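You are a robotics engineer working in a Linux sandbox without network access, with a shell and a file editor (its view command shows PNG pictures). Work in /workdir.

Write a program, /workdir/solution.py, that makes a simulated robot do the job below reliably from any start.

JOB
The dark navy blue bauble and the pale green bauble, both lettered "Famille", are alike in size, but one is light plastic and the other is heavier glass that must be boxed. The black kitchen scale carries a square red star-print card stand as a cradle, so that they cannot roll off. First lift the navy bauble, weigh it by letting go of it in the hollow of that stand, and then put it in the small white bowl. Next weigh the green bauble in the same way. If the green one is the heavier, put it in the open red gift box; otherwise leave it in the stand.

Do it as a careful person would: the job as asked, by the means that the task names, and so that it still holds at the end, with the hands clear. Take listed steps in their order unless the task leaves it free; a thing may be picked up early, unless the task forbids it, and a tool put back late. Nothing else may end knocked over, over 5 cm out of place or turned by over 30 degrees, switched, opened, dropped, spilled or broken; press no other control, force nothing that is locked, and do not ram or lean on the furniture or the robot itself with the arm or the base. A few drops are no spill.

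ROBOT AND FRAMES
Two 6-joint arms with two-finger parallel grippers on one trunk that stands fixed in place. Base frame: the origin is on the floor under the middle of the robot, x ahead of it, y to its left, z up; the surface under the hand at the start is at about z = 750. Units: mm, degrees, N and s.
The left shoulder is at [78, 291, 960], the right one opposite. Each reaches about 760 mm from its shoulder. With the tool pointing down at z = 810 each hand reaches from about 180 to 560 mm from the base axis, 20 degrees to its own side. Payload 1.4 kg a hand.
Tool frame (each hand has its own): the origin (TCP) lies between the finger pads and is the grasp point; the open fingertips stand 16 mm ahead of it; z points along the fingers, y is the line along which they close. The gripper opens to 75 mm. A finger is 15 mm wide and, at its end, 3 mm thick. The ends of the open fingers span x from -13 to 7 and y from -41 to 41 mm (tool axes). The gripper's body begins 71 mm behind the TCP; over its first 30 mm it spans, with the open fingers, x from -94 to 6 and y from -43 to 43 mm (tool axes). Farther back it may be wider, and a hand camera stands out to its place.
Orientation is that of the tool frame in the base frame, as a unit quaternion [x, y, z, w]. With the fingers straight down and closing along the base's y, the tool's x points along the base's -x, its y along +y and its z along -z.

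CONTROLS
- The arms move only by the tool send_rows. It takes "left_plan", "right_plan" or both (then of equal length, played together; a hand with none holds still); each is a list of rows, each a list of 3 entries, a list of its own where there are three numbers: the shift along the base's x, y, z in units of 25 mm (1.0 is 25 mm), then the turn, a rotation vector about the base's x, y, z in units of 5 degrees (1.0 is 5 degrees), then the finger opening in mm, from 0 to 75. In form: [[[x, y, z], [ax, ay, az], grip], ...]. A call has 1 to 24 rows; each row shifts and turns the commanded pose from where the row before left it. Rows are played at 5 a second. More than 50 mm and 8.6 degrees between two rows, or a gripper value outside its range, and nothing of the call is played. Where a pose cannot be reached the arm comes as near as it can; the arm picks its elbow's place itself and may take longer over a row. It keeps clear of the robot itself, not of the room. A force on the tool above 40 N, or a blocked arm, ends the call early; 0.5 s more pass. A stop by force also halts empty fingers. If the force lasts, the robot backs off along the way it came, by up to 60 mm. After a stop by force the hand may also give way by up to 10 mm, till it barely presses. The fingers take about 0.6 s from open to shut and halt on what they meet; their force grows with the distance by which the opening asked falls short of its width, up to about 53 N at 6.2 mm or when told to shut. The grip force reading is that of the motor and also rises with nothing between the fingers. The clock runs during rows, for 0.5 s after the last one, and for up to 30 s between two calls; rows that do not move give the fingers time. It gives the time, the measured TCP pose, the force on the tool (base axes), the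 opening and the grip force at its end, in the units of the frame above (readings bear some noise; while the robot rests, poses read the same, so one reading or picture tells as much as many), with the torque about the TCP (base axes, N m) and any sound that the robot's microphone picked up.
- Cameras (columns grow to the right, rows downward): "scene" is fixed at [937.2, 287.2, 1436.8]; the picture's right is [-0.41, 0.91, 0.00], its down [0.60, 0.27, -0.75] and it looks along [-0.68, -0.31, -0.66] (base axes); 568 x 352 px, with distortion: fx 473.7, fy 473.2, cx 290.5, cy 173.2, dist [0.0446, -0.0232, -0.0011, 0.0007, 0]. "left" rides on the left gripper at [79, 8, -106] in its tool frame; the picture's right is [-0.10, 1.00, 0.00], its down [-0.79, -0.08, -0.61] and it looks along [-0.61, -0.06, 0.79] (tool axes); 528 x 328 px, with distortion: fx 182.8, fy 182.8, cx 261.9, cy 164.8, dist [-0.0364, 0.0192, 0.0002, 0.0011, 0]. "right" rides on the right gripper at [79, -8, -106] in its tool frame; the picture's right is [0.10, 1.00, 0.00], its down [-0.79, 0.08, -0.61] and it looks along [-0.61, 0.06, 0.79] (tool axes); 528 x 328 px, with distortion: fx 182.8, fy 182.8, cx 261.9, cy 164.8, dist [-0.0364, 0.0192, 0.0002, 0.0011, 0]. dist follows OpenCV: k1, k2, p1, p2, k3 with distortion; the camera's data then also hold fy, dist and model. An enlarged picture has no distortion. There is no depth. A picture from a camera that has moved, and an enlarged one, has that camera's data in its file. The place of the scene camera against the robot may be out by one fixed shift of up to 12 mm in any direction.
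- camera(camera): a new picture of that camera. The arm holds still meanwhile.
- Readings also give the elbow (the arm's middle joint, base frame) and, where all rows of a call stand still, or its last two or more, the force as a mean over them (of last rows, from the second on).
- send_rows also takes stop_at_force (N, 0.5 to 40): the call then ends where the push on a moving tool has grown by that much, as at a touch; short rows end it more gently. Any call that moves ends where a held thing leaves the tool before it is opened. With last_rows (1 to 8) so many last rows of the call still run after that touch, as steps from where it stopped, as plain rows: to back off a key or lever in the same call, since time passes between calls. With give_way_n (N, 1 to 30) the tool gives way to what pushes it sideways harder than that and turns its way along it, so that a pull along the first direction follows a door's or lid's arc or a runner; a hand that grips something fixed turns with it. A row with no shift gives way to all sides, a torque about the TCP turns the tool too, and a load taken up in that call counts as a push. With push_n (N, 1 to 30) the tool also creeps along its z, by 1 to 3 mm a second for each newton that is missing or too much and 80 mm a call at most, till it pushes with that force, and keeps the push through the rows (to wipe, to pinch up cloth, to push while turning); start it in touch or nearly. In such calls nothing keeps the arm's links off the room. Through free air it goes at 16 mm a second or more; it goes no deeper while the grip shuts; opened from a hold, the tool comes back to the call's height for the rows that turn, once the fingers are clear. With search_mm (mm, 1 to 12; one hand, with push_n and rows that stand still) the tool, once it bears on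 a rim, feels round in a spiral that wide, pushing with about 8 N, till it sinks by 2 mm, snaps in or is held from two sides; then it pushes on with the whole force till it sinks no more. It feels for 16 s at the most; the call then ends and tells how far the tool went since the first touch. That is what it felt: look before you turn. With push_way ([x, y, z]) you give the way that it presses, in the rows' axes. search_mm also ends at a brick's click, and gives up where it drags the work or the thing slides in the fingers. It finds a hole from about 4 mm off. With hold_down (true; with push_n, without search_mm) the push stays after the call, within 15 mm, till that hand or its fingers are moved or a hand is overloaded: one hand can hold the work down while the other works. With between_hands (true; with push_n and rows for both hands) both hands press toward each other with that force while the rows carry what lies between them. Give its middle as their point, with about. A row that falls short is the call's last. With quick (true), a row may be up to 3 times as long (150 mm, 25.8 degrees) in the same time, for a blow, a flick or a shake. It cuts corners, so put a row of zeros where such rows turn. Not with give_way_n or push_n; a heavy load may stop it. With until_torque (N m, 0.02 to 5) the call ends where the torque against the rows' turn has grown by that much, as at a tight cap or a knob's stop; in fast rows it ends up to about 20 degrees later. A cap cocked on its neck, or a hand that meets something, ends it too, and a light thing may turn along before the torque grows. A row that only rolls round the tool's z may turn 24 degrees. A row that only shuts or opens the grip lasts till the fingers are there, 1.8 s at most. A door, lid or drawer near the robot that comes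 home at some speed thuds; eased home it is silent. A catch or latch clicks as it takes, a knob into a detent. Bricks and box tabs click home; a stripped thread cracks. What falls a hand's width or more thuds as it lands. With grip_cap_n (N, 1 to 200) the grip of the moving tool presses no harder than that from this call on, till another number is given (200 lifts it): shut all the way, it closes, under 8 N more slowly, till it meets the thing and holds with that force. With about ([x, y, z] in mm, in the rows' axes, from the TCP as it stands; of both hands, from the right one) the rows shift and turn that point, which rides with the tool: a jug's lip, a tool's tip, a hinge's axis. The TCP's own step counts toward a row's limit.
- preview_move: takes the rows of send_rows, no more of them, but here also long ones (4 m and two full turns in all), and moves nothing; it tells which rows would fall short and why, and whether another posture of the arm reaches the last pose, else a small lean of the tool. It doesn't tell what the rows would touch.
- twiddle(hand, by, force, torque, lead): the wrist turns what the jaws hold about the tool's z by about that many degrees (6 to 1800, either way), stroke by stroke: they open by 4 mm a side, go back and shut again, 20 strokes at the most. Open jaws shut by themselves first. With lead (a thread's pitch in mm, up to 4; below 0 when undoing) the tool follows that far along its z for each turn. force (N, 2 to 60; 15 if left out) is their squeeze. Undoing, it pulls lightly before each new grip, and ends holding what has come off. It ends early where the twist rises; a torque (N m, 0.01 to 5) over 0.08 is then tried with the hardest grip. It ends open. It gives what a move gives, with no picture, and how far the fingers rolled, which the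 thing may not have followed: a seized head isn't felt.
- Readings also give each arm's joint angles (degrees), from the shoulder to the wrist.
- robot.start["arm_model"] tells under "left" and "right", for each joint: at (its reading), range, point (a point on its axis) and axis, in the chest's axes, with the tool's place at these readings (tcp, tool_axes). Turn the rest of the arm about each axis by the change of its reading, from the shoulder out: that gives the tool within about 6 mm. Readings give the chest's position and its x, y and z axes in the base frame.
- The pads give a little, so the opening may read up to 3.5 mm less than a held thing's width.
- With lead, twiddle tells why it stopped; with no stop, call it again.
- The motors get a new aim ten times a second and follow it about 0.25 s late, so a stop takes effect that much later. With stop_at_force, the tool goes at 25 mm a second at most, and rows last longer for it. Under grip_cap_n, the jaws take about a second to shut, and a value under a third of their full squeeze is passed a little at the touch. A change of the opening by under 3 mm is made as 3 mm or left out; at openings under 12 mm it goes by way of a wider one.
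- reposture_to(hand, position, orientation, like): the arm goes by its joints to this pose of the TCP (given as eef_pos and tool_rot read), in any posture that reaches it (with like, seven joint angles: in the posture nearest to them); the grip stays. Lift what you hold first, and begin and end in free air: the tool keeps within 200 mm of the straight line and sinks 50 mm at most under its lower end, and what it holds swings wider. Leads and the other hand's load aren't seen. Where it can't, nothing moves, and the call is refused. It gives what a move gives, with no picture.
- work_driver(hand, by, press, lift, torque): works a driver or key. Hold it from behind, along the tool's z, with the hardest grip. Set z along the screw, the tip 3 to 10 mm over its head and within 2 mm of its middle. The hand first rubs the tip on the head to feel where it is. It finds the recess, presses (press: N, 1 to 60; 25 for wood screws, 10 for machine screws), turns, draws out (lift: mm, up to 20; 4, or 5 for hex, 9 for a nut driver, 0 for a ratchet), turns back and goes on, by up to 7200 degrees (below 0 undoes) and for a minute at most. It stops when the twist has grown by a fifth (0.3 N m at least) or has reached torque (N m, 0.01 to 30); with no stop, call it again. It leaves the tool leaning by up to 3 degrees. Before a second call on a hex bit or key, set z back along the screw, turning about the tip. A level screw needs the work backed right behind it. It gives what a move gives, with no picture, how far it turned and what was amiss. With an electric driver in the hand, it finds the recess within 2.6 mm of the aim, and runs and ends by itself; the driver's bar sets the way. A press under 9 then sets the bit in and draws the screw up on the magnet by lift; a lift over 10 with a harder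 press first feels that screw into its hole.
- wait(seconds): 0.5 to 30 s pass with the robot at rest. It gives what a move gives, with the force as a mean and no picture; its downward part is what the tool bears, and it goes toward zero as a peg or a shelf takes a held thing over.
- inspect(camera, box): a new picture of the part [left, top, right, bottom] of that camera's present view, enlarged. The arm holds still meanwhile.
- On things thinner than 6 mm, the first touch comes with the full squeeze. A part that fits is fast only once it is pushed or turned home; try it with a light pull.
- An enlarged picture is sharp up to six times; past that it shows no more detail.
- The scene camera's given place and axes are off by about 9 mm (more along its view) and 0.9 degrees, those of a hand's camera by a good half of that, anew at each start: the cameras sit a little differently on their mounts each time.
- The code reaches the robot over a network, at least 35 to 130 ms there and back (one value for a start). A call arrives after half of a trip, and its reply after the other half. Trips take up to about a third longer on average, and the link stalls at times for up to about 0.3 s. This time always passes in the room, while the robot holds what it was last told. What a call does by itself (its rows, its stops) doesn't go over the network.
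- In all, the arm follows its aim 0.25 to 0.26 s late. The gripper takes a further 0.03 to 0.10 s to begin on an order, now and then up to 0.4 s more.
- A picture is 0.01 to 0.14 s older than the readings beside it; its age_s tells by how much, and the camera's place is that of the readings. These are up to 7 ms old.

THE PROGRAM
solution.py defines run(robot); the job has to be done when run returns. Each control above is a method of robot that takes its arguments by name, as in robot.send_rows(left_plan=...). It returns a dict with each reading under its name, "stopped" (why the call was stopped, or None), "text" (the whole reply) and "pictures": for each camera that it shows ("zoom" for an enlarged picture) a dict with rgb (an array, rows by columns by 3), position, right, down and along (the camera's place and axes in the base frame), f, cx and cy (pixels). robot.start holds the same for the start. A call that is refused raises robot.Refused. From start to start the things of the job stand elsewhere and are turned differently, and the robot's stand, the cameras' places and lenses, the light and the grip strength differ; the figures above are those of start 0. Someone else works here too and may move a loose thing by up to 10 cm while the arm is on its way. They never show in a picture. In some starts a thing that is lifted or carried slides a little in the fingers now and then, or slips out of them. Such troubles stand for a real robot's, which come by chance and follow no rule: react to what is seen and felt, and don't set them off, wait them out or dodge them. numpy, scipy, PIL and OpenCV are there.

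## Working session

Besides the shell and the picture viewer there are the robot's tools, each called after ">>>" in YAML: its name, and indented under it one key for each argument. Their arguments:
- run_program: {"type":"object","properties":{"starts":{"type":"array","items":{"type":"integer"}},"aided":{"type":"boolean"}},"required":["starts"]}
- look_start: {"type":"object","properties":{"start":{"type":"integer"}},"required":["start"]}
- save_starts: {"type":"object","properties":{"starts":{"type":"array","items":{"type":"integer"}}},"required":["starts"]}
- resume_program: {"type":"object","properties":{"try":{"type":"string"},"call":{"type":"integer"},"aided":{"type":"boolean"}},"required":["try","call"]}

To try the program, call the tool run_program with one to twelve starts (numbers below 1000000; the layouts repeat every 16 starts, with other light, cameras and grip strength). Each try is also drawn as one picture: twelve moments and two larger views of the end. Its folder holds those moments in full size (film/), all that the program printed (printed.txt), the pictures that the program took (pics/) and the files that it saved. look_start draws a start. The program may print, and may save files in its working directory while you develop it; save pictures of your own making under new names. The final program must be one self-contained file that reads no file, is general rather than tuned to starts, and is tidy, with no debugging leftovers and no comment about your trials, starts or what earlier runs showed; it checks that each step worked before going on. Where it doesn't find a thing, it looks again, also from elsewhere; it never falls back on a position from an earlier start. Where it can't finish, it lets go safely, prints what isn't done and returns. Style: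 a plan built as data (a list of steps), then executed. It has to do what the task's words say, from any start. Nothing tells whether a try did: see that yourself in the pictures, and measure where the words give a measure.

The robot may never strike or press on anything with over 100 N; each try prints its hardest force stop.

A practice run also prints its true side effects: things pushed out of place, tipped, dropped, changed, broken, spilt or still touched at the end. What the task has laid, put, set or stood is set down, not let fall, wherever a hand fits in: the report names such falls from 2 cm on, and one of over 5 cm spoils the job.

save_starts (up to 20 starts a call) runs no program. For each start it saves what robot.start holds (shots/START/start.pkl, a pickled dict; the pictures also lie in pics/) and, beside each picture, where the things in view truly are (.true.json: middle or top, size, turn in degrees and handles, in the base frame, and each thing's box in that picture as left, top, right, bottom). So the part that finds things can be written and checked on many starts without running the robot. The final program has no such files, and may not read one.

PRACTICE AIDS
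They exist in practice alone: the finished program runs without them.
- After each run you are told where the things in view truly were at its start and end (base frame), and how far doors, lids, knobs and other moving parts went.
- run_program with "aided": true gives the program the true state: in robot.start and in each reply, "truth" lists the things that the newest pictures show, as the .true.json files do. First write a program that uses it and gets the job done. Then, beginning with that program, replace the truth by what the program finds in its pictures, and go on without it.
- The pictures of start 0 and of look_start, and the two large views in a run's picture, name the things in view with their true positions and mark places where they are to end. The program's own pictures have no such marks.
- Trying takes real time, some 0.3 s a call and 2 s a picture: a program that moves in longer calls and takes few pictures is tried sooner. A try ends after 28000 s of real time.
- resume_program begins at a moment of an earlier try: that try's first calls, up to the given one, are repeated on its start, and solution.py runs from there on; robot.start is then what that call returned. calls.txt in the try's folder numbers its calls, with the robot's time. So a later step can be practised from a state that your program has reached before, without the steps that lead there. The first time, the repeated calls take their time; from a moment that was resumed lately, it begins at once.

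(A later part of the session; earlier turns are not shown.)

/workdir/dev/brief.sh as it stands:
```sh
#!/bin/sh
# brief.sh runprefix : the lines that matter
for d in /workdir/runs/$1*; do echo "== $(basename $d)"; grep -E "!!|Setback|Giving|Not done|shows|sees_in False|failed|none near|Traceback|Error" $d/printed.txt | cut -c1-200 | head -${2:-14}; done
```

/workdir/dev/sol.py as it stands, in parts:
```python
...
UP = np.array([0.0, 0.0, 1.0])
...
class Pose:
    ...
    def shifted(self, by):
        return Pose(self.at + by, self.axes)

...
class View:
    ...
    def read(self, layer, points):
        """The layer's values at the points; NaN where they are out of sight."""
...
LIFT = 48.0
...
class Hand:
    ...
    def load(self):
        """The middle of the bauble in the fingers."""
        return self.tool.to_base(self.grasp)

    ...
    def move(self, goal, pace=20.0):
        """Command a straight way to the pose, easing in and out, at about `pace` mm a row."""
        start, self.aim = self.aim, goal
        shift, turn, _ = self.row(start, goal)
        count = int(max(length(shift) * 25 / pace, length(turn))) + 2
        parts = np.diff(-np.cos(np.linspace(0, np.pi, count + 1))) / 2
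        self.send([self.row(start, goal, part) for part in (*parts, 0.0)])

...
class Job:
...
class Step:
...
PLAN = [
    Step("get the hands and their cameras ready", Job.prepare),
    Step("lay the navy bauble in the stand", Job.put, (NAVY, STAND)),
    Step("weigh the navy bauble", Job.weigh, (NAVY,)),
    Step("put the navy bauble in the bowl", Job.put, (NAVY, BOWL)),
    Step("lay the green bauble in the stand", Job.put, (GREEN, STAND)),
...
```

>>> run_program:
  starts: [1,2,4,5,6]
  aided: true

```text
start 1: the program ran to its end; ended at 320 s after 311 calls; force stops 0; side effects: none; picture: runs/033_start1/film.png
truly, at the start (base frame, mm): bauble middle [491.0, -47.0, 814.0], turned -27.0 degrees; red star-print card stand top [331.0, 81.0, 785.0], turned -93.0 degrees; bead bowl top [299.0, 285.0, 754.0], turned -68.0 degrees; bauble middle [592.0, -45.0, 801.0], turned -32.0 degrees; gift box top [340.0, -109.0, 754.0], turned 86.0 degrees; bauble cap middle [393.0, -579.0, 830.0], turned -56.0 degrees; bauble middle [379.0, -572.0, 797.0], turned -56.0 degrees; star-print card stand middle [331.0, 81.0, 781.0], turned -90.0 degrees; bauble cap middle [499.0, -531.0, 831.0], turned -60.0 degrees; speckled card stand middle [389.0, -560.0, 761.0], turned -89.0 degrees; acrylic disc middle [350.0, -456.0, 751.0], turned -70.0 degrees; eighteen euro price card middle [285.0, -548.0, 753.0], turned -86.0 degrees; weighing bowl middle [299.0, 285.0, 774.0], turned -68.0 degrees; kitchen scale middle [313.0, 80.0, 761.0], turned -90.0 degrees; bauble middle [491.0, -515.0, 797.0], turned -60.0 degrees; bauble cap middle [392.0, -695.0, 831.0], turned -64.0 degrees
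truly, at the end (base frame, mm): bauble middle [297.0, 286.0, 784.0], turned -15.0 degrees; red star-print card stand top [328.0, 84.0, 784.0], turned -93.0 degrees; bead bowl top [299.0, 285.0, 754.0], turned -68.0 degrees; bauble middle [339.0, -109.0, 782.0], turned -67.0 degrees; gift box top [340.0, -109.0, 754.0], turned 86.0 degrees; bauble cap middle [305.0, 321.0, 792.0], turned -15.0 degrees; weighing bowl middle [299.0, 285.0, 774.0], turned -68.0 degrees; christmas disc price card middle [327.0, -234.0, 787.0], turned -72.0 degrees; acrylic disc middle [317.0, -353.0, 751.0], turned -60.0 degrees; wooden peg middle [213.0, -413.0, 746.0], turned -90.0 degrees; acrylic disc middle [394.0, -287.0, 751.0], turned -52.0 degrees; acrylic disc middle [350.0, -456.0, 751.0], turned -70.0 degrees; acrylic disc middle [419.0, -391.0, 751.0], turned -62.0 degrees; bauble middle [504.0, -303.0, 789.0], turned -36.0 degrees; gift box middle [340.0, -109.0, 786.0], turned 86.0 degrees; bauble middle [503.0, -223.0, 790.0], turned -33.0 degrees
truly, parts that move: kitchen scale tare button slides from 0 (shut) to 2 (open) mm: -0 at the start, -0 to -0 on the way, -0 at the end

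start 2: the program ran to its end; ended at 346 s after 325 calls; force stops 0; side effects: none; picture: runs/033_start2/film.png
truly, at the start (base frame, mm): bauble middle [491.0, -46.0, 814.0], turned -27.0 degrees; red star-print card stand top [331.0, 81.0, 785.0], turned -93.0 degrees; bead bowl top [304.0, 298.0, 754.0], turned 104.0 degrees; bauble middle [592.0, -45.0, 801.0], turned -32.0 degrees; gift box top [345.0, -97.0, 754.0], turned -94.0 degrees; star-print card stand middle [331.0, 81.0, 781.0], turned -90.0 degrees; bauble cap middle [393.0, -579.0, 830.0], turned -56.0 degrees; acrylic disc middle [350.0, -456.0, 751.0], turned -70.0 degrees; wooden peg middle [213.0, -413.0, 746.0], turned -90.0 degrees; bauble middle [379.0, -572.0, 797.0], turned -56.0 degrees; kitchen scale middle [313.0, 80.0, 761.0], turned -90.0 degrees; acrylic disc middle [317.0, -353.0, 751.0], turned -60.0 degrees; eighteen euro price card middle [285.0, -548.0, 753.0], turned -86.0 degrees; weighing bowl middle [304.0, 298.0, 774.0], turned 104.0 degrees; kitchen scale tare button middle [227.0, 26.0, 774.0], slid to -0.0 (shut 0.0, open 2.0); speckled card stand middle [389.0, -560.0, 761.0], turned -89.0 degrees
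truly, at the end (base frame, mm): bauble middle [295.0, 298.0, 783.0], turned -9.0 degrees; red star-print card stand top [332.0, 86.0, 784.0], turned -94.0 degrees; bead bowl top [304.0, 300.0, 754.0], turned 105.0 degrees; bauble middle [338.0, -99.0, 782.0], turned -65.0 degrees; bauble cap middle [301.0, 333.0, 775.0], turned -9.0 degrees; weighing bowl middle [304.0, 300.0, 774.0], turned 105.0 degrees; christmas disc price card middle [327.0, -234.0, 787.0], turned -72.0 degrees; acrylic disc middle [317.0, -353.0, 751.0], turned -60.0 degrees; wooden peg middle [213.0, -413.0, 746.0], turned -90.0 degrees; acrylic disc middle [394.0, -287.0, 751.0], turned -52.0 degrees; acrylic disc middle [350.0, -456.0, 751.0], turned -70.0 degrees; acrylic disc middle [419.0, -391.0, 751.0], turned -62.0 degrees; bauble middle [504.0, -303.0, 789.0], turned -36.0 degrees; bauble middle [503.0, -223.0, 790.0], turned -33.0 degrees; bauble cap middle [526.0, -273.0, 795.0], turned -36.0 degrees; bauble cap middle [393.0, -579.0, 830.0], turned -56.0 degrees
truly, parts that move: kitchen scale tare button slides from 0 (shut) to 2 (open) mm: -0 at the start, -0 to -0 on the way, -0 at the end

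start 4: the program ran to its end; ended at 329 s after 327 calls; force stops 0; side effects: none; picture: runs/033_start4/film.png
truly, at the start (base frame, mm): bauble middle [541.0, -47.0, 814.0], turned -27.0 degrees; red star-print card stand top [381.0, 81.0, 785.0], turned -93.0 degrees; bead bowl top [348.0, 286.0, 754.0], turned 122.0 degrees; bauble middle [642.0, -45.0, 801.0], turned -32.0 degrees; gift box top [335.0, -79.0, 754.0], turned -82.0 degrees; bauble middle [429.0, -572.0, 797.0], turned -56.0 degrees; star-print card stand middle [381.0, 81.0, 781.0], turned -90.0 degrees; kitchen scale middle [363.0, 80.0, 761.0], turned -90.0 degrees; eighteen euro price card middle [335.0, -548.0, 753.0], turned -86.0 degrees; kitchen scale tare button middle [277.0, 26.0, 774.0], slid to -0.0 (shut 0.0, open 2.0); acrylic disc middle [400.0, -456.0, 751.0], turned -70.0 degrees; speckled card stand middle [439.0, -560.0, 761.0], turned -89.0 degrees; wooden peg middle [263.0, -413.0, 746.0], turned -90.0 degrees; bauble cap middle [549.0, -531.0, 831.0], turned -60.0 degrees; weighing bowl middle [348.0, 286.0, 774.0], turned 122.0 degrees; acrylic disc middle [367.0, -353.0, 751.0], turned -60.0 degrees
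truly, at the end (base frame, mm): bauble middle [338.0, 287.0, 783.0], turned -21.0 degrees; red star-print card stand top [380.0, 93.0, 784.0], turned -93.0 degrees; bead bowl top [348.0, 287.0, 754.0], turned 122.0 degrees; bauble middle [339.0, -81.0, 782.0], turned -58.0 degrees; gift box top [335.0, -79.0, 754.0], turned -82.0 degrees; bauble cap middle [352.0, 319.0, 774.0], turned -21.0 degrees; weighing bowl middle [348.0, 287.0, 774.0], turned 122.0 degrees; christmas disc price card middle [377.0, -234.0, 787.0], turned -72.0 degrees; acrylic disc middle [367.0, -353.0, 751.0], turned -60.0 degrees; wooden peg middle [263.0, -413.0, 746.0], turned -90.0 degrees; acrylic disc middle [444.0, -287.0, 751.0], turned -52.0 degrees; acrylic disc middle [400.0, -456.0, 751.0], turned -70.0 degrees; acrylic disc middle [469.0, -391.0, 751.0], turned -62.0 degrees; eighteen euro price card middle [335.0, -548.0, 753.0], turned -86.0 degrees; star-print card stand middle [380.0, 93.0, 781.0], turned -90.0 degrees; gift box middle [335.0, -79.0, 786.0], turned -82.0 degrees
truly, parts that move: kitchen scale tare button slides from 0 (shut) to 2 (open) mm: -0 at the start, -0 to -0 on the way, -0 at the end

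start 5: the program ran to its end; ended at 321 s after 306 calls; force stops 0; side effects: none; picture: runs/033_start5/film.png
truly, at the start (base frame, mm): bauble middle [491.0, -47.0, 814.0], turned -27.0 degrees; red star-print card stand top [331.0, 81.0, 785.0], turned -93.0 degrees; bead bowl top [337.0, 268.0, 754.0], turned -38.0 degrees; bauble middle [592.0, -45.0, 801.0], turned -32.0 degrees; gift box top [304.0, -105.0, 754.0], turned 29.0 degrees; star-print card stand middle [331.0, 81.0, 781.0], turned -90.0 degrees; kitchen scale middle [313.0, 80.0, 761.0], turned -90.0 degrees; kitchen scale tare button middle [227.0, 26.0, 774.0], slid to -0.0 (shut 0.0, open 2.0); weighing bowl middle [337.0, 268.0, 774.0], turned -38.0 degrees; bauble cap middle [393.0, -579.0, 830.0], turned -56.0 degrees; acrylic disc middle [350.0, -456.0, 751.0], turned -70.0 degrees; bauble middle [379.0, -572.0, 797.0], turned -56.0 degrees; wooden peg middle [213.0, -413.0, 746.0], turned -90.0 degrees; bauble middle [499.0, 70.0, 786.0], turned -25.0 degrees; bauble cap middle [514.0, 101.0, 795.0], turned -25.0 degrees; eighteen euro price card middle [285.0, -548.0, 753.0], turned -86.0 degrees
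truly, at the end (base frame, mm): bauble middle [334.0, 268.0, 783.0], turned -29.0 degrees; red star-print card stand top [332.0, 87.0, 784.0], turned -94.0 degrees; bead bowl top [337.0, 269.0, 754.0], turned -38.0 degrees; bauble middle [309.0, -100.0, 782.0], turned -23.0 degrees; gift box top [304.0, -105.0, 754.0], turned 29.0 degrees; bauble cap middle [350.0, 300.0, 776.0], turned -29.0 degrees; christmas disc price card middle [327.0, -234.0, 787.0], turned -72.0 degrees; weighing bowl middle [337.0, 269.0, 774.0], turned -38.0 degrees; acrylic disc middle [317.0, -353.0, 751.0], turned -60.0 degrees; wooden peg middle [213.0, -413.0, 746.0], turned -90.0 degrees; acrylic disc middle [394.0, -287.0, 751.0], turned -52.0 degrees; acrylic disc middle [350.0, -456.0, 751.0], turned -70.0 degrees; acrylic disc middle [419.0, -391.0, 751.0], turned -62.0 degrees; bauble middle [504.0, -303.0, 789.0], turned -36.0 degrees; gift box middle [304.0, -105.0, 786.0], turned 29.0 degrees; bauble middle [503.0, -223.0, 790.0], turned -33.0 degrees
truly, parts that move: kitchen scale tare button slides from 0 (shut) to 2 (open) mm: -0 at the start, -0 to -0 on the way, -0 at the end

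start 6: the program ran to its end; ended at 319 s after 298 calls; force stops 0; side effects: none; picture: runs/033_start6/film.png
truly, at the start (base frame, mm): bauble middle [491.0, -47.0, 814.0], turned -27.0 degrees; red star-print card stand top [331.0, 81.0, 785.0], turned -93.0 degrees; bead bowl top [321.0, 270.0, 754.0], turned 87.0 degrees; bauble middle [592.0, -45.0, 801.0], turned -32.0 degrees; gift box top [308.0, -106.0, 754.0], turned 171.0 degrees; gift box middle [308.0, -106.0, 786.0], turned 171.0 degrees; christmas disc price card middle [327.0, -234.0, 787.0], turned -72.0 degrees; star-print card stand middle [331.0, 81.0, 781.0], turned -90.0 degrees; kitchen scale middle [313.0, 80.0, 761.0], turned -90.0 degrees; kitchen scale tare button middle [227.0, 26.0, 774.0], slid to -0.0 (shut 0.0, open 2.0); weighing bowl middle [321.0, 270.0, 774.0], turned 87.0 degrees; bauble cap middle [507.0, -15.0, 823.0], turned -27.0 degrees; bauble middle [520.0, -153.0, 787.0], turned -32.0 degrees; bauble cap middle [523.0, -193.0, 797.0], turned -33.0 degrees; bauble middle [503.0, -223.0, 790.0], turned -33.0 degrees; bauble cap middle [538.0, -123.0, 794.0], turned -32.0 degrees
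truly, at the end (base frame, mm): bauble middle [321.0, 271.0, 785.0], turned -27.0 degrees; red star-print card stand top [332.0, 85.0, 784.0], turned -93.0 degrees; bead bowl top [321.0, 270.0, 754.0], turned 87.0 degrees; bauble middle [304.0, -99.0, 782.0], turned 22.0 degrees; gift box top [308.0, -106.0, 754.0], turned 171.0 degrees; bauble cap middle [338.0, 303.0, 793.0], turned -27.0 degrees; weighing bowl middle [321.0, 270.0, 774.0], turned 87.0 degrees; christmas disc price card middle [327.0, -234.0, 787.0], turned -72.0 degrees; acrylic disc middle [317.0, -353.0, 751.0], turned -60.0 degrees; wooden peg middle [213.0, -413.0, 746.0], turned -90.0 degrees; acrylic disc middle [394.0, -287.0, 751.0], turned -52.0 degrees; acrylic disc middle [350.0, -456.0, 751.0], turned -70.0 degrees; acrylic disc middle [419.0, -391.0, 751.0], turned -62.0 degrees; bauble middle [504.0, -303.0, 789.0], turned -36.0 degrees; gift box middle [308.0, -106.0, 786.0], turned 171.0 degrees; bauble middle [503.0, -223.0, 790.0], turned -33.0 degrees
truly, parts that move: kitchen scale tare button slides from 0 (shut) to 2 (open) mm: -0 at the start, -0 to -0 on the way, -0 at the end
```

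```bash
cd /workdir && dev/brief.sh 033
```

```text
== 033_start1
With the navy bauble the scale shows 24 g.
With the green bauble the scale shows 28 g.
== 033_start2
With the navy bauble the scale shows 24 g.
With the green bauble the scale shows 28 g.
== 033_start4
With the navy bauble the scale shows 24 g.
With the green bauble the scale shows 28 g.
== 033_start5
With the navy bauble the scale shows 24 g.
With the green bauble the scale shows 28 g.
== 033_start6
With the navy bauble the scale shows 24 g.
With the green bauble the scale shows 28 g.
```

```bash
cd /workdir && grep -E "red card.*at \[|Done|track . (navy|green)" runs/033_start4/printed.txt | awk '/red card/{print $1,$(NF-2),$(NF-1),$NF; next} /track/{print $1, $5, "true", $(NF-2),$(NF-1),$NF; next} {print}' | tr '\n' ';' | fold -w 220; echo; grep -A4 "fingers 67.0 -> 6...../0.. *fingers 6" runs/033_start4/printed.txt | tr -s ' ' | cut -c1-170
```

```text
Done: get the hands and their cameras ready.;[24 navy true [541. -47. 814.];[28 navy true [541. -47. 814.];[31 navy true [541. -47. 814.];[49 [381. 81. 791.5];[53 [381. 81. 791.5];[58 [381. 81. 791.5];[63 [381. 81. 791.5
];[69 [381. 81. 791.5];[72 [381. 81. 791.5];Done: lay the navy bauble in the stand.;Done: weigh the navy bauble.;[101 navy true [384. 85. 814.];[105 navy true [384. 85. 814.];[108 navy true [384. 85. 814.];Done: put the 
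navy bauble in the bowl.;[165 green true [642. -45. 801.];[168 green true [642. -45. 801.];[172 green true [642. -45. 801.];[175 green true [642. -45. 801.];[180 green true [642. -45. 801.];[183 green true [642. -45. 801
.];[185 green true [642. -45. 801.];[201 [380. 85. 791.5];[205 [380. 85. 791.5];[210 [380. 85. 791.5];[216 [380. 85. 791.5];[222 [380. 85. 791.5];[228 [380. 85. 791.5];[232 [380. 85. 791.5];[234 [380. 85. 791.5];Done: la
y the green bauble in the stand.;Done: weigh the green bauble.;[263 green true [383. 92. 814.];[268 green true [383. 92. 814.];[273 green true [383. 92. 814.];[276 green true [383. 92. 814.];[279 green true [383. 92. 814
.];[281 green true [383. 92. 814.];Done: put the green bauble in the box.;Done: see that the navy bauble is in the bowl.;Done: take the hands clear.;
```

>>> run_program:
  starts: [9,11,12,15,103,211,322,437]
  aided: true

```text
start 9: the program ran to its end; ended at 327 s after 325 calls; force stops 0; side effects: none; picture: runs/034_start9/film.png
truly, at the start (base frame, mm): bauble middle [491.0, -46.0, 814.0], turned -27.0 degrees; red star-print card stand top [331.0, 81.0, 785.0], turned -93.0 degrees; bead bowl top [327.0, 247.0, 754.0], turned 152.0 degrees; bauble middle [592.0, -45.0, 801.0], turned -32.0 degrees; gift box top [295.0, -106.0, 754.0], turned -166.0 degrees; weighing bowl middle [327.0, 247.0, 774.0], turned 152.0 degrees; star-print card stand middle [331.0, 81.0, 781.0], turned -90.0 degrees; kitchen scale middle [313.0, 80.0, 761.0], turned -90.0 degrees; bauble cap middle [393.0, -579.0, 830.0], turned -56.0 degrees; bauble cap middle [514.0, 101.0, 795.0], turned -25.0 degrees; bauble middle [379.0, -572.0, 797.0], turned -56.0 degrees; acrylic disc middle [350.0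, -456.0, 751.0], turned -70.0 degrees; wooden peg middle [213.0, -413.0, 746.0], turned -90.0 degrees; bauble middle [499.0, 70.0, 786.0], turned -25.0 degrees; eighteen euro price card middle [285.0, -548.0, 753.0], turned -86.0 degrees; acrylic disc middle [317.0, -353.0, 751.0], turned -60.0 degrees
truly, at the end (base frame, mm): bauble middle [321.0, 248.0, 783.0], turned -17.0 degrees; red star-print card stand top [331.0, 82.0, 785.0], turned -93.0 degrees; bead bowl top [328.0, 249.0, 754.0], turned 151.0 degrees; bauble middle [290.0, -106.0, 782.0], turned 52.0 degrees; gift box top [294.0, -106.0, 754.0], turned -166.0 degrees; bauble cap middle [332.0, 282.0, 773.0], turned -17.0 degrees; christmas disc price card middle [327.0, -234.0, 787.0], turned -72.0 degrees; weighing bowl middle [328.0, 249.0, 774.0], turned 151.0 degrees; acrylic disc middle [317.0, -353.0, 751.0], turned -60.0 degrees; wooden peg middle [213.0, -413.0, 746.0], turned -90.0 degrees; acrylic disc middle [394.0, -287.0, 751.0], turned -52.0 degrees; acrylic disc middle [350.0, -456.0, 751.0], turned -70.0 degrees; acrylic disc middle [419.0, -391.0, 751.0], turned -62.0 degrees; bauble middle [504.0, -303.0, 789.0], turned -36.0 degrees; gift box middle [294.0, -106.0, 786.0], turned -166.0 degrees; bauble middle [503.0, -223.0, 790.0], turned -33.0 degrees
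truly, parts that move: kitchen scale tare button slides from 0 (shut) to 2 (open) mm: -0 at the start, -0 to -0 on the way, -0 at the end

start 11: the program ran to its end; ended at 299 s after 298 calls; force stops 0; side effects: none; picture: runs/034_start11/film.png
truly, at the start (base frame, mm): bauble middle [491.0, -47.0, 814.0], turned -27.0 degrees; red star-print card stand top [331.0, 81.0, 785.0], turned -93.0 degrees; bead bowl top [322.0, 248.0, 754.0], turned 44.0 degrees; bauble middle [592.0, -45.0, 801.0], turned -32.0 degrees; gift box top [344.0, -99.0, 754.0], turned -74.0 degrees; gift box middle [344.0, -99.0, 786.0], turned -74.0 degrees; christmas disc price card middle [327.0, -234.0, 787.0], turned -72.0 degrees; star-print card stand middle [331.0, 81.0, 781.0], turned -90.0 degrees; kitchen scale middle [313.0, 80.0, 761.0], turned -90.0 degrees; kitchen scale tare button middle [227.0, 26.0, 774.0], slid to -0.0 (shut 0.0, open 2.0); weighing bowl middle [322.0, 248.0, 774.0], turned 44.0 degrees; bauble cap middle [507.0, -15.0, 823.0], turned -27.0 degrees; acrylic disc middle [394.0, -287.0, 751.0], turned -52.0 degrees; bauble middle [520.0, -153.0, 787.0], turned -32.0 degrees; bauble middle [503.0, -223.0, 790.0], turned -33.0 degrees; bauble cap middle [523.0, -193.0, 797.0], turned -33.0 degrees
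truly, at the end (base frame, mm): bauble middle [322.0, 250.0, 785.0], turned -24.0 degrees; red star-print card stand top [331.0, 89.0, 784.0], turned -93.0 degrees; bead bowl top [321.0, 249.0, 754.0], turned 44.0 degrees; bauble middle [349.0, -97.0, 782.0], turned -45.0 degrees; gift box top [344.0, -99.0, 754.0], turned -74.0 degrees; bauble cap middle [336.0, 283.0, 795.0], turned -24.0 degrees; christmas disc price card middle [327.0, -234.0, 787.0], turned -72.0 degrees; weighing bowl middle [321.0, 249.0, 774.0], turned 44.0 degrees; acrylic disc middle [317.0, -353.0, 751.0], turned -60.0 degrees; wooden peg middle [213.0, -413.0, 746.0], turned -90.0 degrees; acrylic disc middle [394.0, -287.0, 751.0], turned -52.0 degrees; acrylic disc middle [350.0, -456.0, 751.0], turned -70.0 degrees; acrylic disc middle [419.0, -391.0, 751.0], turned -62.0 degrees; bauble middle [504.0, -303.0, 789.0], turned -36.0 degrees; bauble middle [503.0, -223.0, 790.0], turned -33.0 degrees; bauble cap middle [526.0, -273.0, 795.0], turned -36.0 degrees
truly, parts that move: kitchen scale tare button slides from 0 (shut) to 2 (open) mm: -0 at the start, -0 to -0 on the way, -0 at the end

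start 12: the program ran to its end; ended at 330 s after 330 calls; force stops 0; side effects: none; picture: runs/034_start12/film.png
truly, at the start (base frame, mm): bauble middle [541.0, -47.0, 814.0], turned -27.0 degrees; red star-print card stand top [381.0, 81.0, 785.0], turned -93.0 degrees; bead bowl top [385.0, 264.0, 754.0], turned -5.0 degrees; bauble middle [642.0, -45.0, 801.0], turned -32.0 degrees; gift box top [362.0, -91.0, 754.0], turned -36.0 degrees; christmas disc price card middle [377.0, -234.0, 787.0], turned -72.0 degrees; gift box middle [362.0, -91.0, 786.0], turned -36.0 degrees; star-print card stand middle [381.0, 81.0, 781.0], turned -90.0 degrees; kitchen scale middle [363.0, 80.0, 761.0], turned -90.0 degrees; kitchen scale tare button middle [277.0, 26.0, 774.0], slid to -0.0 (shut 0.0, open 2.0); acrylic disc middle [444.0, -287.0, 751.0], turned -52.0 degrees; bauble middle [553.0, -223.0, 790.0], turned -33.0 degrees; weighing bowl middle [385.0, 264.0, 774.0], turned -5.0 degrees; bauble cap middle [573.0, -193.0, 797.0], turned -33.0 degrees; bauble middle [570.0, -153.0, 787.0], turned -32.0 degrees; bauble cap middle [557.0, -15.0, 823.0], turned -27.0 degrees
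truly, at the end (base frame, mm): bauble middle [382.0, 264.0, 783.0], turned -26.0 degrees; red star-print card stand top [375.0, 85.0, 784.0], turned -91.0 degrees; bead bowl top [385.0, 266.0, 754.0], turned -5.0 degrees; bauble middle [373.0, -76.0, 782.0], turned -16.0 degrees; christmas disc price card middle [377.0, -234.0, 787.0], turned -72.0 degrees; bauble cap middle [396.0, 297.0, 775.0], turned -26.0 degrees; weighing bowl middle [385.0, 266.0, 774.0], turned -5.0 degrees; acrylic disc middle [367.0, -353.0, 751.0], turned -60.0 degrees; wooden peg middle [263.0, -413.0, 746.0], turned -90.0 degrees; acrylic disc middle [444.0, -287.0, 751.0], turned -52.0 degrees; acrylic disc middle [400.0, -456.0, 751.0], turned -70.0 degrees; acrylic disc middle [469.0, -391.0, 751.0], turned -62.0 degrees; eighteen euro price card middle [335.0, -548.0, 753.0], turned -86.0 degrees; gift box middle [362.0, -91.0, 786.0], turned -36.0 degrees; star-print card stand middle [375.0, 85.0, 781.0], turned -88.0 degrees; bauble cap middle [443.0, -579.0, 830.0], turned -56.0 degrees
truly, parts that move: kitchen scale tare button slides from 0 (shut) to 2 (open) mm: -0 at the start, -0 to -0 on the way, -0 at the end

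start 15: the program ran to its end; ended at 324 s after 329 calls; force stops 0; side effects: none; picture: runs/034_start15/film.png
truly, at the start (base frame, mm): bauble middle [541.0, -47.0, 814.0], turned -27.0 degrees; red star-print card stand top [381.0, 81.0, 785.0], turned -93.0 degrees; bead bowl top [339.0, 288.0, 754.0], turned -158.0 degrees; bauble middle [642.0, -45.0, 801.0], turned -32.0 degrees; gift box top [376.0, -106.0, 754.0], turned -1.0 degrees; bauble cap middle [443.0, -579.0, 830.0], turned -56.0 degrees; bauble middle [429.0, -572.0, 797.0], turned -56.0 degrees; eighteen euro price card middle [335.0, -548.0, 753.0], turned -86.0 degrees; acrylic disc middle [400.0, -456.0, 751.0], turned -70.0 degrees; speckled card stand middle [439.0, -560.0, 761.0], turned -89.0 degrees; wooden peg middle [263.0, -413.0, 746.0], turned -90.0 degrees; bauble cap middle [549.0, -531.0, 831.0], turned -60.0 degrees; star-print card stand middle [381.0, 81.0, 781.0], turned -90.0 degrees; bauble cap middle [442.0, -695.0, 831.0], turned -64.0 degrees; acrylic disc middle [367.0, -353.0, 751.0], turned -60.0 degrees; bauble middle [541.0, -515.0, 797.0], turned -60.0 degrees
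truly, at the end (base frame, mm): bauble middle [338.0, 288.0, 783.0], turned -33.0 degrees; red star-print card stand top [379.0, 86.0, 784.0], turned -93.0 degrees; bead bowl top [341.0, 290.0, 754.0], turned -157.0 degrees; bauble middle [386.0, -108.0, 782.0], turned -64.0 degrees; gift box top [376.0, -107.0, 754.0], turned -1.0 degrees; bauble cap middle [358.0, 318.0, 775.0], turned -33.0 degrees; weighing bowl middle [341.0, 290.0, 774.0], turned -157.0 degrees; christmas disc price card middle [377.0, -234.0, 787.0], turned -72.0 degrees; acrylic disc middle [367.0, -353.0, 751.0], turned -60.0 degrees; wooden peg middle [263.0, -413.0, 746.0], turned -90.0 degrees; acrylic disc middle [444.0, -287.0, 751.0], turned -52.0 degrees; acrylic disc middle [400.0, -456.0, 751.0], turned -70.0 degrees; acrylic disc middle [469.0, -391.0, 751.0], turned -62.0 degrees; gift box middle [376.0, -107.0, 786.0], turned -1.0 degrees; eighteen euro price card middle [335.0, -548.0, 753.0], turned -86.0 degrees; star-print card stand middle [379.0, 86.0, 781.0], turned -90.0 degrees
truly, parts that move: kitchen scale tare button slides from 0 (shut) to 2 (open) mm: -0 at the start, -0 to -0 on the way, -0 at the end

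start 103: the program ran to its end; ended at 294 s after 296 calls; force stops 0; side effects: none; picture: runs/034_start103/film.png
truly, at the start (base frame, mm): bauble middle [491.0, -96.0, 814.0], turned -27.0 degrees; red star-print card stand top [331.0, 31.0, 785.0], turned -93.0 degrees; bead bowl top [306.0, 210.0, 754.0], turned 101.0 degrees; bauble middle [592.0, -95.0, 801.0], turned -32.0 degrees; gift box top [312.0, -161.0, 754.0], turned 88.0 degrees; bauble cap middle [393.0, -629.0, 830.0], turned -56.0 degrees; bauble middle [379.0, -622.0, 797.0], turned -56.0 degrees; acrylic disc middle [350.0, -506.0, 751.0], turned -70.0 degrees; eighteen euro price card middle [285.0, -598.0, 753.0], turned -86.0 degrees; speckled card stand middle [389.0, -610.0, 761.0], turned -89.0 degrees; bauble cap middle [499.0, -581.0, 831.0], turned -60.0 degrees; bauble middle [491.0, -565.0, 797.0], turned -60.0 degrees; wooden peg middle [213.0, -463.0, 746.0], turned -90.0 degrees; acrylic disc middle [317.0, -403.0, 751.0], turned -60.0 degrees; acrylic disc middle [419.0, -441.0, 751.0], turned -62.0 degrees; star-print card stand middle [331.0, 31.0, 781.0], turned -90.0 degrees
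truly, at the end (base frame, mm): bauble middle [306.0, 214.0, 785.0], turned -27.0 degrees; red star-print card stand top [329.0, 32.0, 785.0], turned -93.0 degrees; bead bowl top [306.0, 210.0, 754.0], turned 101.0 degrees; bauble middle [312.0, -160.0, 782.0], turned -65.0 degrees; gift box top [312.0, -161.0, 754.0], turned 88.0 degrees; christmas disc price card middle [327.0, -284.0, 787.0], turned -72.0 degrees; bauble cap middle [321.0, 245.0, 797.0], turned -27.0 degrees; weighing bowl middle [306.0, 210.0, 774.0], turned 101.0 degrees; acrylic disc middle [317.0, -403.0, 751.0], turned -60.0 degrees; acrylic disc middle [394.0, -337.0, 751.0], turned -52.0 degrees; gift box middle [312.0, -161.0, 786.0], turned 88.0 degrees; wooden peg middle [213.0, -463.0, 746.0], turned -90.0 degrees; acrylic disc middle [419.0, -441.0, 751.0], turned -62.0 degrees; bauble cap middle [334.0, -139.0, 760.0], turned -65.0 degrees; bauble middle [504.0, -353.0, 789.0], turned -36.0 degrees; acrylic disc middle [350.0, -506.0, 751.0], turned -70.0 degrees
truly, parts that move: kitchen scale tare button slides from 0 (shut) to 2 (open) mm: -0 at the start, -0 to -0 on the way, -0 at the end

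start 211: the program ran to its end; ended at 331 s after 308 calls; force stops 0; side effects: none; picture: runs/034_start211/film.png
truly, at the start (base frame, mm): bauble middle [441.0, -47.0, 814.0], turned -27.0 degrees; red star-print card stand top [281.0, 81.0, 785.0], turned -93.0 degrees; bead bowl top [310.0, 233.0, 754.0], turned 5.0 degrees; bauble middle [542.0, -45.0, 801.0], turned -32.0 degrees; gift box top [245.0, -85.0, 754.0], turned -67.0 degrees; star-print card stand middle [281.0, 81.0, 781.0], turned -90.0 degrees; bauble cap middle [343.0, -579.0, 830.0], turned -56.0 degrees; weighing bowl middle [310.0, 233.0, 774.0], turned 5.0 degrees; bauble middle [329.0, -572.0, 797.0], turned -56.0 degrees; kitchen scale middle [263.0, 80.0, 761.0], turned -90.0 degrees; acrylic disc middle [300.0, -456.0, 751.0], turned -70.0 degrees; bauble cap middle [449.0, -531.0, 831.0], turned -60.0 degrees; bauble cap middle [464.0, 101.0, 795.0], turned -25.0 degrees; acrylic disc middle [267.0, -353.0, 751.0], turned -60.0 degrees; bauble middle [449.0, 70.0, 786.0], turned -25.0 degrees; eighteen euro price card middle [235.0, -548.0, 753.0], turned -86.0 degrees
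truly, at the end (base frame, mm): bauble middle [307.0, 233.0, 783.0], turned -7.0 degrees; red star-print card stand top [280.0, 88.0, 784.0], turned -94.0 degrees; bead bowl top [310.0, 235.0, 754.0], turned 7.0 degrees; bauble middle [239.0, -85.0, 782.0], turned 51.0 degrees; gift box top [245.0, -85.0, 754.0], turned -67.0 degrees; christmas disc price card middle [277.0, -234.0, 787.0], turned -72.0 degrees; bauble cap middle [312.0, 269.0, 776.0], turned -7.0 degrees; acrylic disc middle [267.0, -353.0, 751.0], turned -60.0 degrees; weighing bowl middle [310.0, 235.0, 774.0], turned 7.0 degrees; acrylic disc middle [344.0, -287.0, 751.0], turned -52.0 degrees; acrylic disc middle [369.0, -391.0, 751.0], turned -62.0 degrees; bauble middle [454.0, -303.0, 789.0], turned -36.0 degrees; acrylic disc middle [300.0, -456.0, 751.0], turned -70.0 degrees; wooden peg middle [163.0, -413.0, 746.0], turned -90.0 degrees; bauble cap middle [476.0, -273.0, 795.0], turned -36.0 degrees; bauble middle [453.0, -223.0, 790.0], turned -33.0 degrees
truly, parts that move: kitchen scale tare button slides from 0 (shut) to 2 (open) mm: -0 at the start, -0 to -0 on the way, -0 at the end

start 322: the program ran to its end; ended at 305 s after 295 calls; force stops 0; side effects: none; picture: runs/034_start322/film.png
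truly, at the start (base frame, mm): bauble middle [491.0, -47.0, 814.0], turned -27.0 degrees; red star-print card stand top [331.0, 81.0, 785.0], turned -93.0 degrees; bead bowl top [304.0, 298.0, 754.0], turned 104.0 degrees; bauble middle [592.0, -45.0, 801.0], turned -32.0 degrees; gift box top [345.0, -97.0, 754.0], turned -94.0 degrees; bauble cap middle [393.0, -579.0, 830.0], turned -56.0 degrees; bauble middle [379.0, -572.0, 797.0], turned -56.0 degrees; bauble cap middle [499.0, -531.0, 831.0], turned -60.0 degrees; speckled card stand middle [389.0, -560.0, 761.0], turned -89.0 degrees; acrylic disc middle [350.0, -456.0, 751.0], turned -70.0 degrees; weighing bowl middle [304.0, 298.0, 774.0], turned 104.0 degrees; star-print card stand middle [331.0, 81.0, 781.0], turned -90.0 degrees; bauble middle [491.0, -515.0, 797.0], turned -60.0 degrees; eighteen euro price card middle [285.0, -548.0, 753.0], turned -86.0 degrees; kitchen scale middle [313.0, 80.0, 761.0], turned -90.0 degrees; bauble cap middle [392.0, -695.0, 831.0], turned -64.0 degrees
truly, at the end (base frame, mm): bauble middle [303.0, 299.0, 785.0], turned -25.0 degrees; red star-print card stand top [330.0, 83.0, 784.0], turned -93.0 degrees; bead bowl top [304.0, 298.0, 754.0], turned 104.0 degrees; bauble middle [353.0, -98.0, 782.0], turned -69.0 degrees; bauble cap middle [319.0, 331.0, 794.0], turned -25.0 degrees; weighing bowl middle [304.0, 298.0, 774.0], turned 104.0 degrees; christmas disc price card middle [327.0, -234.0, 787.0], turned -72.0 degrees; acrylic disc middle [317.0, -353.0, 751.0], turned -60.0 degrees; wooden peg middle [213.0, -413.0, 746.0], turned -90.0 degrees; acrylic disc middle [394.0, -287.0, 751.0], turned -52.0 degrees; acrylic disc middle [350.0, -456.0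, 751.0], turned -70.0 degrees; acrylic disc middle [419.0, -391.0, 751.0], turned -62.0 degrees; bauble middle [504.0, -303.0, 789.0], turned -36.0 degrees; bauble middle [503.0, -223.0, 790.0], turned -33.0 degrees; bauble cap middle [526.0, -273.0, 795.0], turned -36.0 degrees; bauble cap middle [393.0, -579.0, 830.0], turned -56.0 degrees
truly, parts that move: kitchen scale tare button slides from 0 (shut) to 2 (open) mm: -0 at the start, -0 to -0 on the way, -0 at the end

start 437: the program ran to its end; ended at 313 s after 321 calls; force stops 0; side effects: none; picture: runs/034_start437/film.png
truly, at the start (base frame, mm): bauble middle [491.0, -46.0, 814.0], turned -27.0 degrees; red star-print card stand top [331.0, 81.0, 785.0], turned -93.0 degrees; bead bowl top [337.0, 268.0, 754.0], turned -38.0 degrees; bauble middle [592.0, -45.0, 801.0], turned -32.0 degrees; gift box top [304.0, -105.0, 754.0], turned 29.0 degrees; weighing bowl middle [337.0, 268.0, 774.0], turned -38.0 degrees; star-print card stand middle [331.0, 81.0, 781.0], turned -90.0 degrees; kitchen scale middle [313.0, 80.0, 761.0], turned -90.0 degrees; gift box middle [304.0, -105.0, 786.0], turned 29.0 degrees; christmas disc price card middle [327.0, -234.0, 787.0], turned -72.0 degrees; bauble cap middle [514.0, 101.0, 795.0], turned -25.0 degrees; bauble middle [499.0, 70.0, 786.0], turned -25.0 degrees; kitchen scale tare button middle [227.0, 26.0, 774.0], slid to -0.0 (shut 0.0, open 2.0); bauble cap middle [507.0, -15.0, 823.0], turned -27.0 degrees; bauble middle [503.0, -223.0, 790.0], turned -33.0 degrees; bauble middle [520.0, -153.0, 787.0], turned -32.0 degrees
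truly, at the end (base frame, mm): bauble middle [336.0, 269.0, 785.0], turned -30.0 degrees; red star-print card stand top [329.0, 83.0, 784.0], turned -93.0 degrees; bead bowl top [337.0, 268.0, 754.0], turned -38.0 degrees; bauble middle [309.0, -100.0, 782.0], turned -32.0 degrees; gift box top [304.0, -105.0, 754.0], turned 29.0 degrees; bauble cap middle [354.0, 301.0, 793.0], turned -30.0 degrees; christmas disc price card middle [327.0, -234.0, 787.0], turned -72.0 degrees; weighing bowl middle [337.0, 268.0, 774.0], turned -38.0 degrees; acrylic disc middle [317.0, -353.0, 751.0], turned -60.0 degrees; wooden peg middle [213.0, -413.0, 746.0], turned -90.0 degrees; acrylic disc middle [394.0, -287.0, 751.0], turned -52.0 degrees; acrylic disc middle [350.0, -456.0, 751.0], turned -70.0 degrees; acrylic disc middle [419.0, -391.0, 751.0], turned -62.0 degrees; bauble middle [504.0, -303.0, 789.0], turned -36.0 degrees; gift box middle [304.0, -105.0, 786.0], turned 29.0 degrees; bauble middle [503.0, -223.0, 790.0], turned -33.0 degrees
truly, parts that move: kitchen scale tare button slides from 0 (shut) to 2 (open) mm: -0 at the start, -0 to -0 on the way, -0 at the end
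```

```bash
cd /workdir && dev/brief.sh 034
```

```text
== 034_start103
With the navy bauble the scale shows 24 g.
With the green bauble the scale shows 28 g.
== 034_start11
With the navy bauble the scale shows 24 g.
With the green bauble the scale shows 28 g.
== 034_start12
With the navy bauble the scale shows 24 g.
With the green bauble the scale shows 28 g.
== 034_start15
With the navy bauble the scale shows 24 g.
With the green bauble the scale shows 28 g.
== 034_start211
With the navy bauble the scale shows 24 g.
With the green bauble the scale shows 28 g.
== 034_start322
With the navy bauble the scale shows 24 g.
With the green bauble the scale shows 28 g.
   [258] spot gift box: none near (array([ 338., -116.,  822.]),)
== 034_start437
With the navy bauble the scale shows 24 g.
With the green bauble the scale shows 28 g.
== 034_start9
With the navy bauble the scale shows 24 g.
With the green bauble the scale shows 28 g.
```

```bash
cd /workdir && python - <<'EOF'
import pickle
m={k:tuple(round(v) for v in pickle.load(open(f'shots/{k}/start.pkl','rb'))['left_eef_pos']) for k in range(16)}
open('dev/inject.py','w').write('''

# ======== FAULT INJECTION (DEV ONLY) ========
_STARTS = %r
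''' % {v:k for k,v in m.items()} + '''
_CASES = %s
_F = dict(case=None, n=0, done=set())
def _drop(hand):
    Z = [0, 0, 0]
    for g in (66, 58): hand.robot.send_rows(**{f"{hand.side}_plan": [[Z, Z, g]] * 2})
    print('   INJECTED drop at', hand.load)
def _once(tag):
    if tag in _F['case'] and tag not in _F['done']:
        _F['done'].add(tag); return True
_take = Job.take
def _t(self, hand, bauble):
    _F['n'] += 1; _F['tag'] = bauble.name[0] + ('2' if bauble in self.grams else '1')
    if _once('stale_' + _F['tag']):
        self.seen[bauble] = self.seen[bauble].shifted(np.array([-60, 75, 0.])); print('   INJECTED stale')
    _take(self, hand, bauble)
    if _once('mid_' + _F['tag']):
        to = {'n1': [-90, 20, 0], 'n2': [30, 110, 0], 'g1': [-50, 40, -30], 'g2': [40, -90, -50]}[_F['tag']]
        hand.move(hand.aim.shifted(np.array(to, float))); _drop(hand)
Job.take = _t
_gl2 = Hand.glide
def _g2(self, shift):
    if self.bauble and shift[2] == LIFT and _once('lift_' + _F['tag']):
        _gl2(self, 30 * UP); _drop(self)
    _gl2(self, shift)
Hand.glide = _g2
_lay = Job.lay
def _l(self, hand, holder):
    if _once('stale_' + holder.name.split()[-1]):
        self.seen[holder] = self.seen[holder].shifted(np.array([70, -70, 0.])); print('   INJECTED stale')
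    return _lay(self, hand, holder)
Job.lay = _l
_heavier = Job.green_is_heavier
Job.green_is_heavier = lambda self: False if 'light' in _F['case'] else _heavier(self)
PLAN[6] = Step(PLAN[6].words, PLAN[6].action, PLAN[6].things, Job.green_is_heavier)
_run2 = run
def run(robot):
    k = _STARTS.get(tuple(round(v) for v in robot.start['left_eef_pos']))
    _F['case'] = _CASES.get(k, ()); print('   INJECTED case', k, _F['case'])
    _run2(robot)
''' % 'CASES_HERE')
EOF
cat > dev/inj.sh <<'EOF'
#!/bin/sh
cd /workdir
cat dev/sol.py dev/debug.py > solution.py
sed "s/CASES_HERE/$1/" dev/inject.py >> solution.py
python -c "import ast;ast.parse(open('solution.py').read())"
EOF
chmod +x dev/inj.sh; sed -i 's/"!!|Setback/"INJECTED|!!|Setback/' dev/brief.sh
dev/inj.sh "{1:('lift_n1','lift_g1','light'), 2:('mid_n1',), 5:('mid_n2','lift_g2'), 0:('stale_n1','stale_g1','stale_box','stale_bowl','stale_stand','lift_n2'), 8:('mid_g1',)}"
```

```text
(no output)
```

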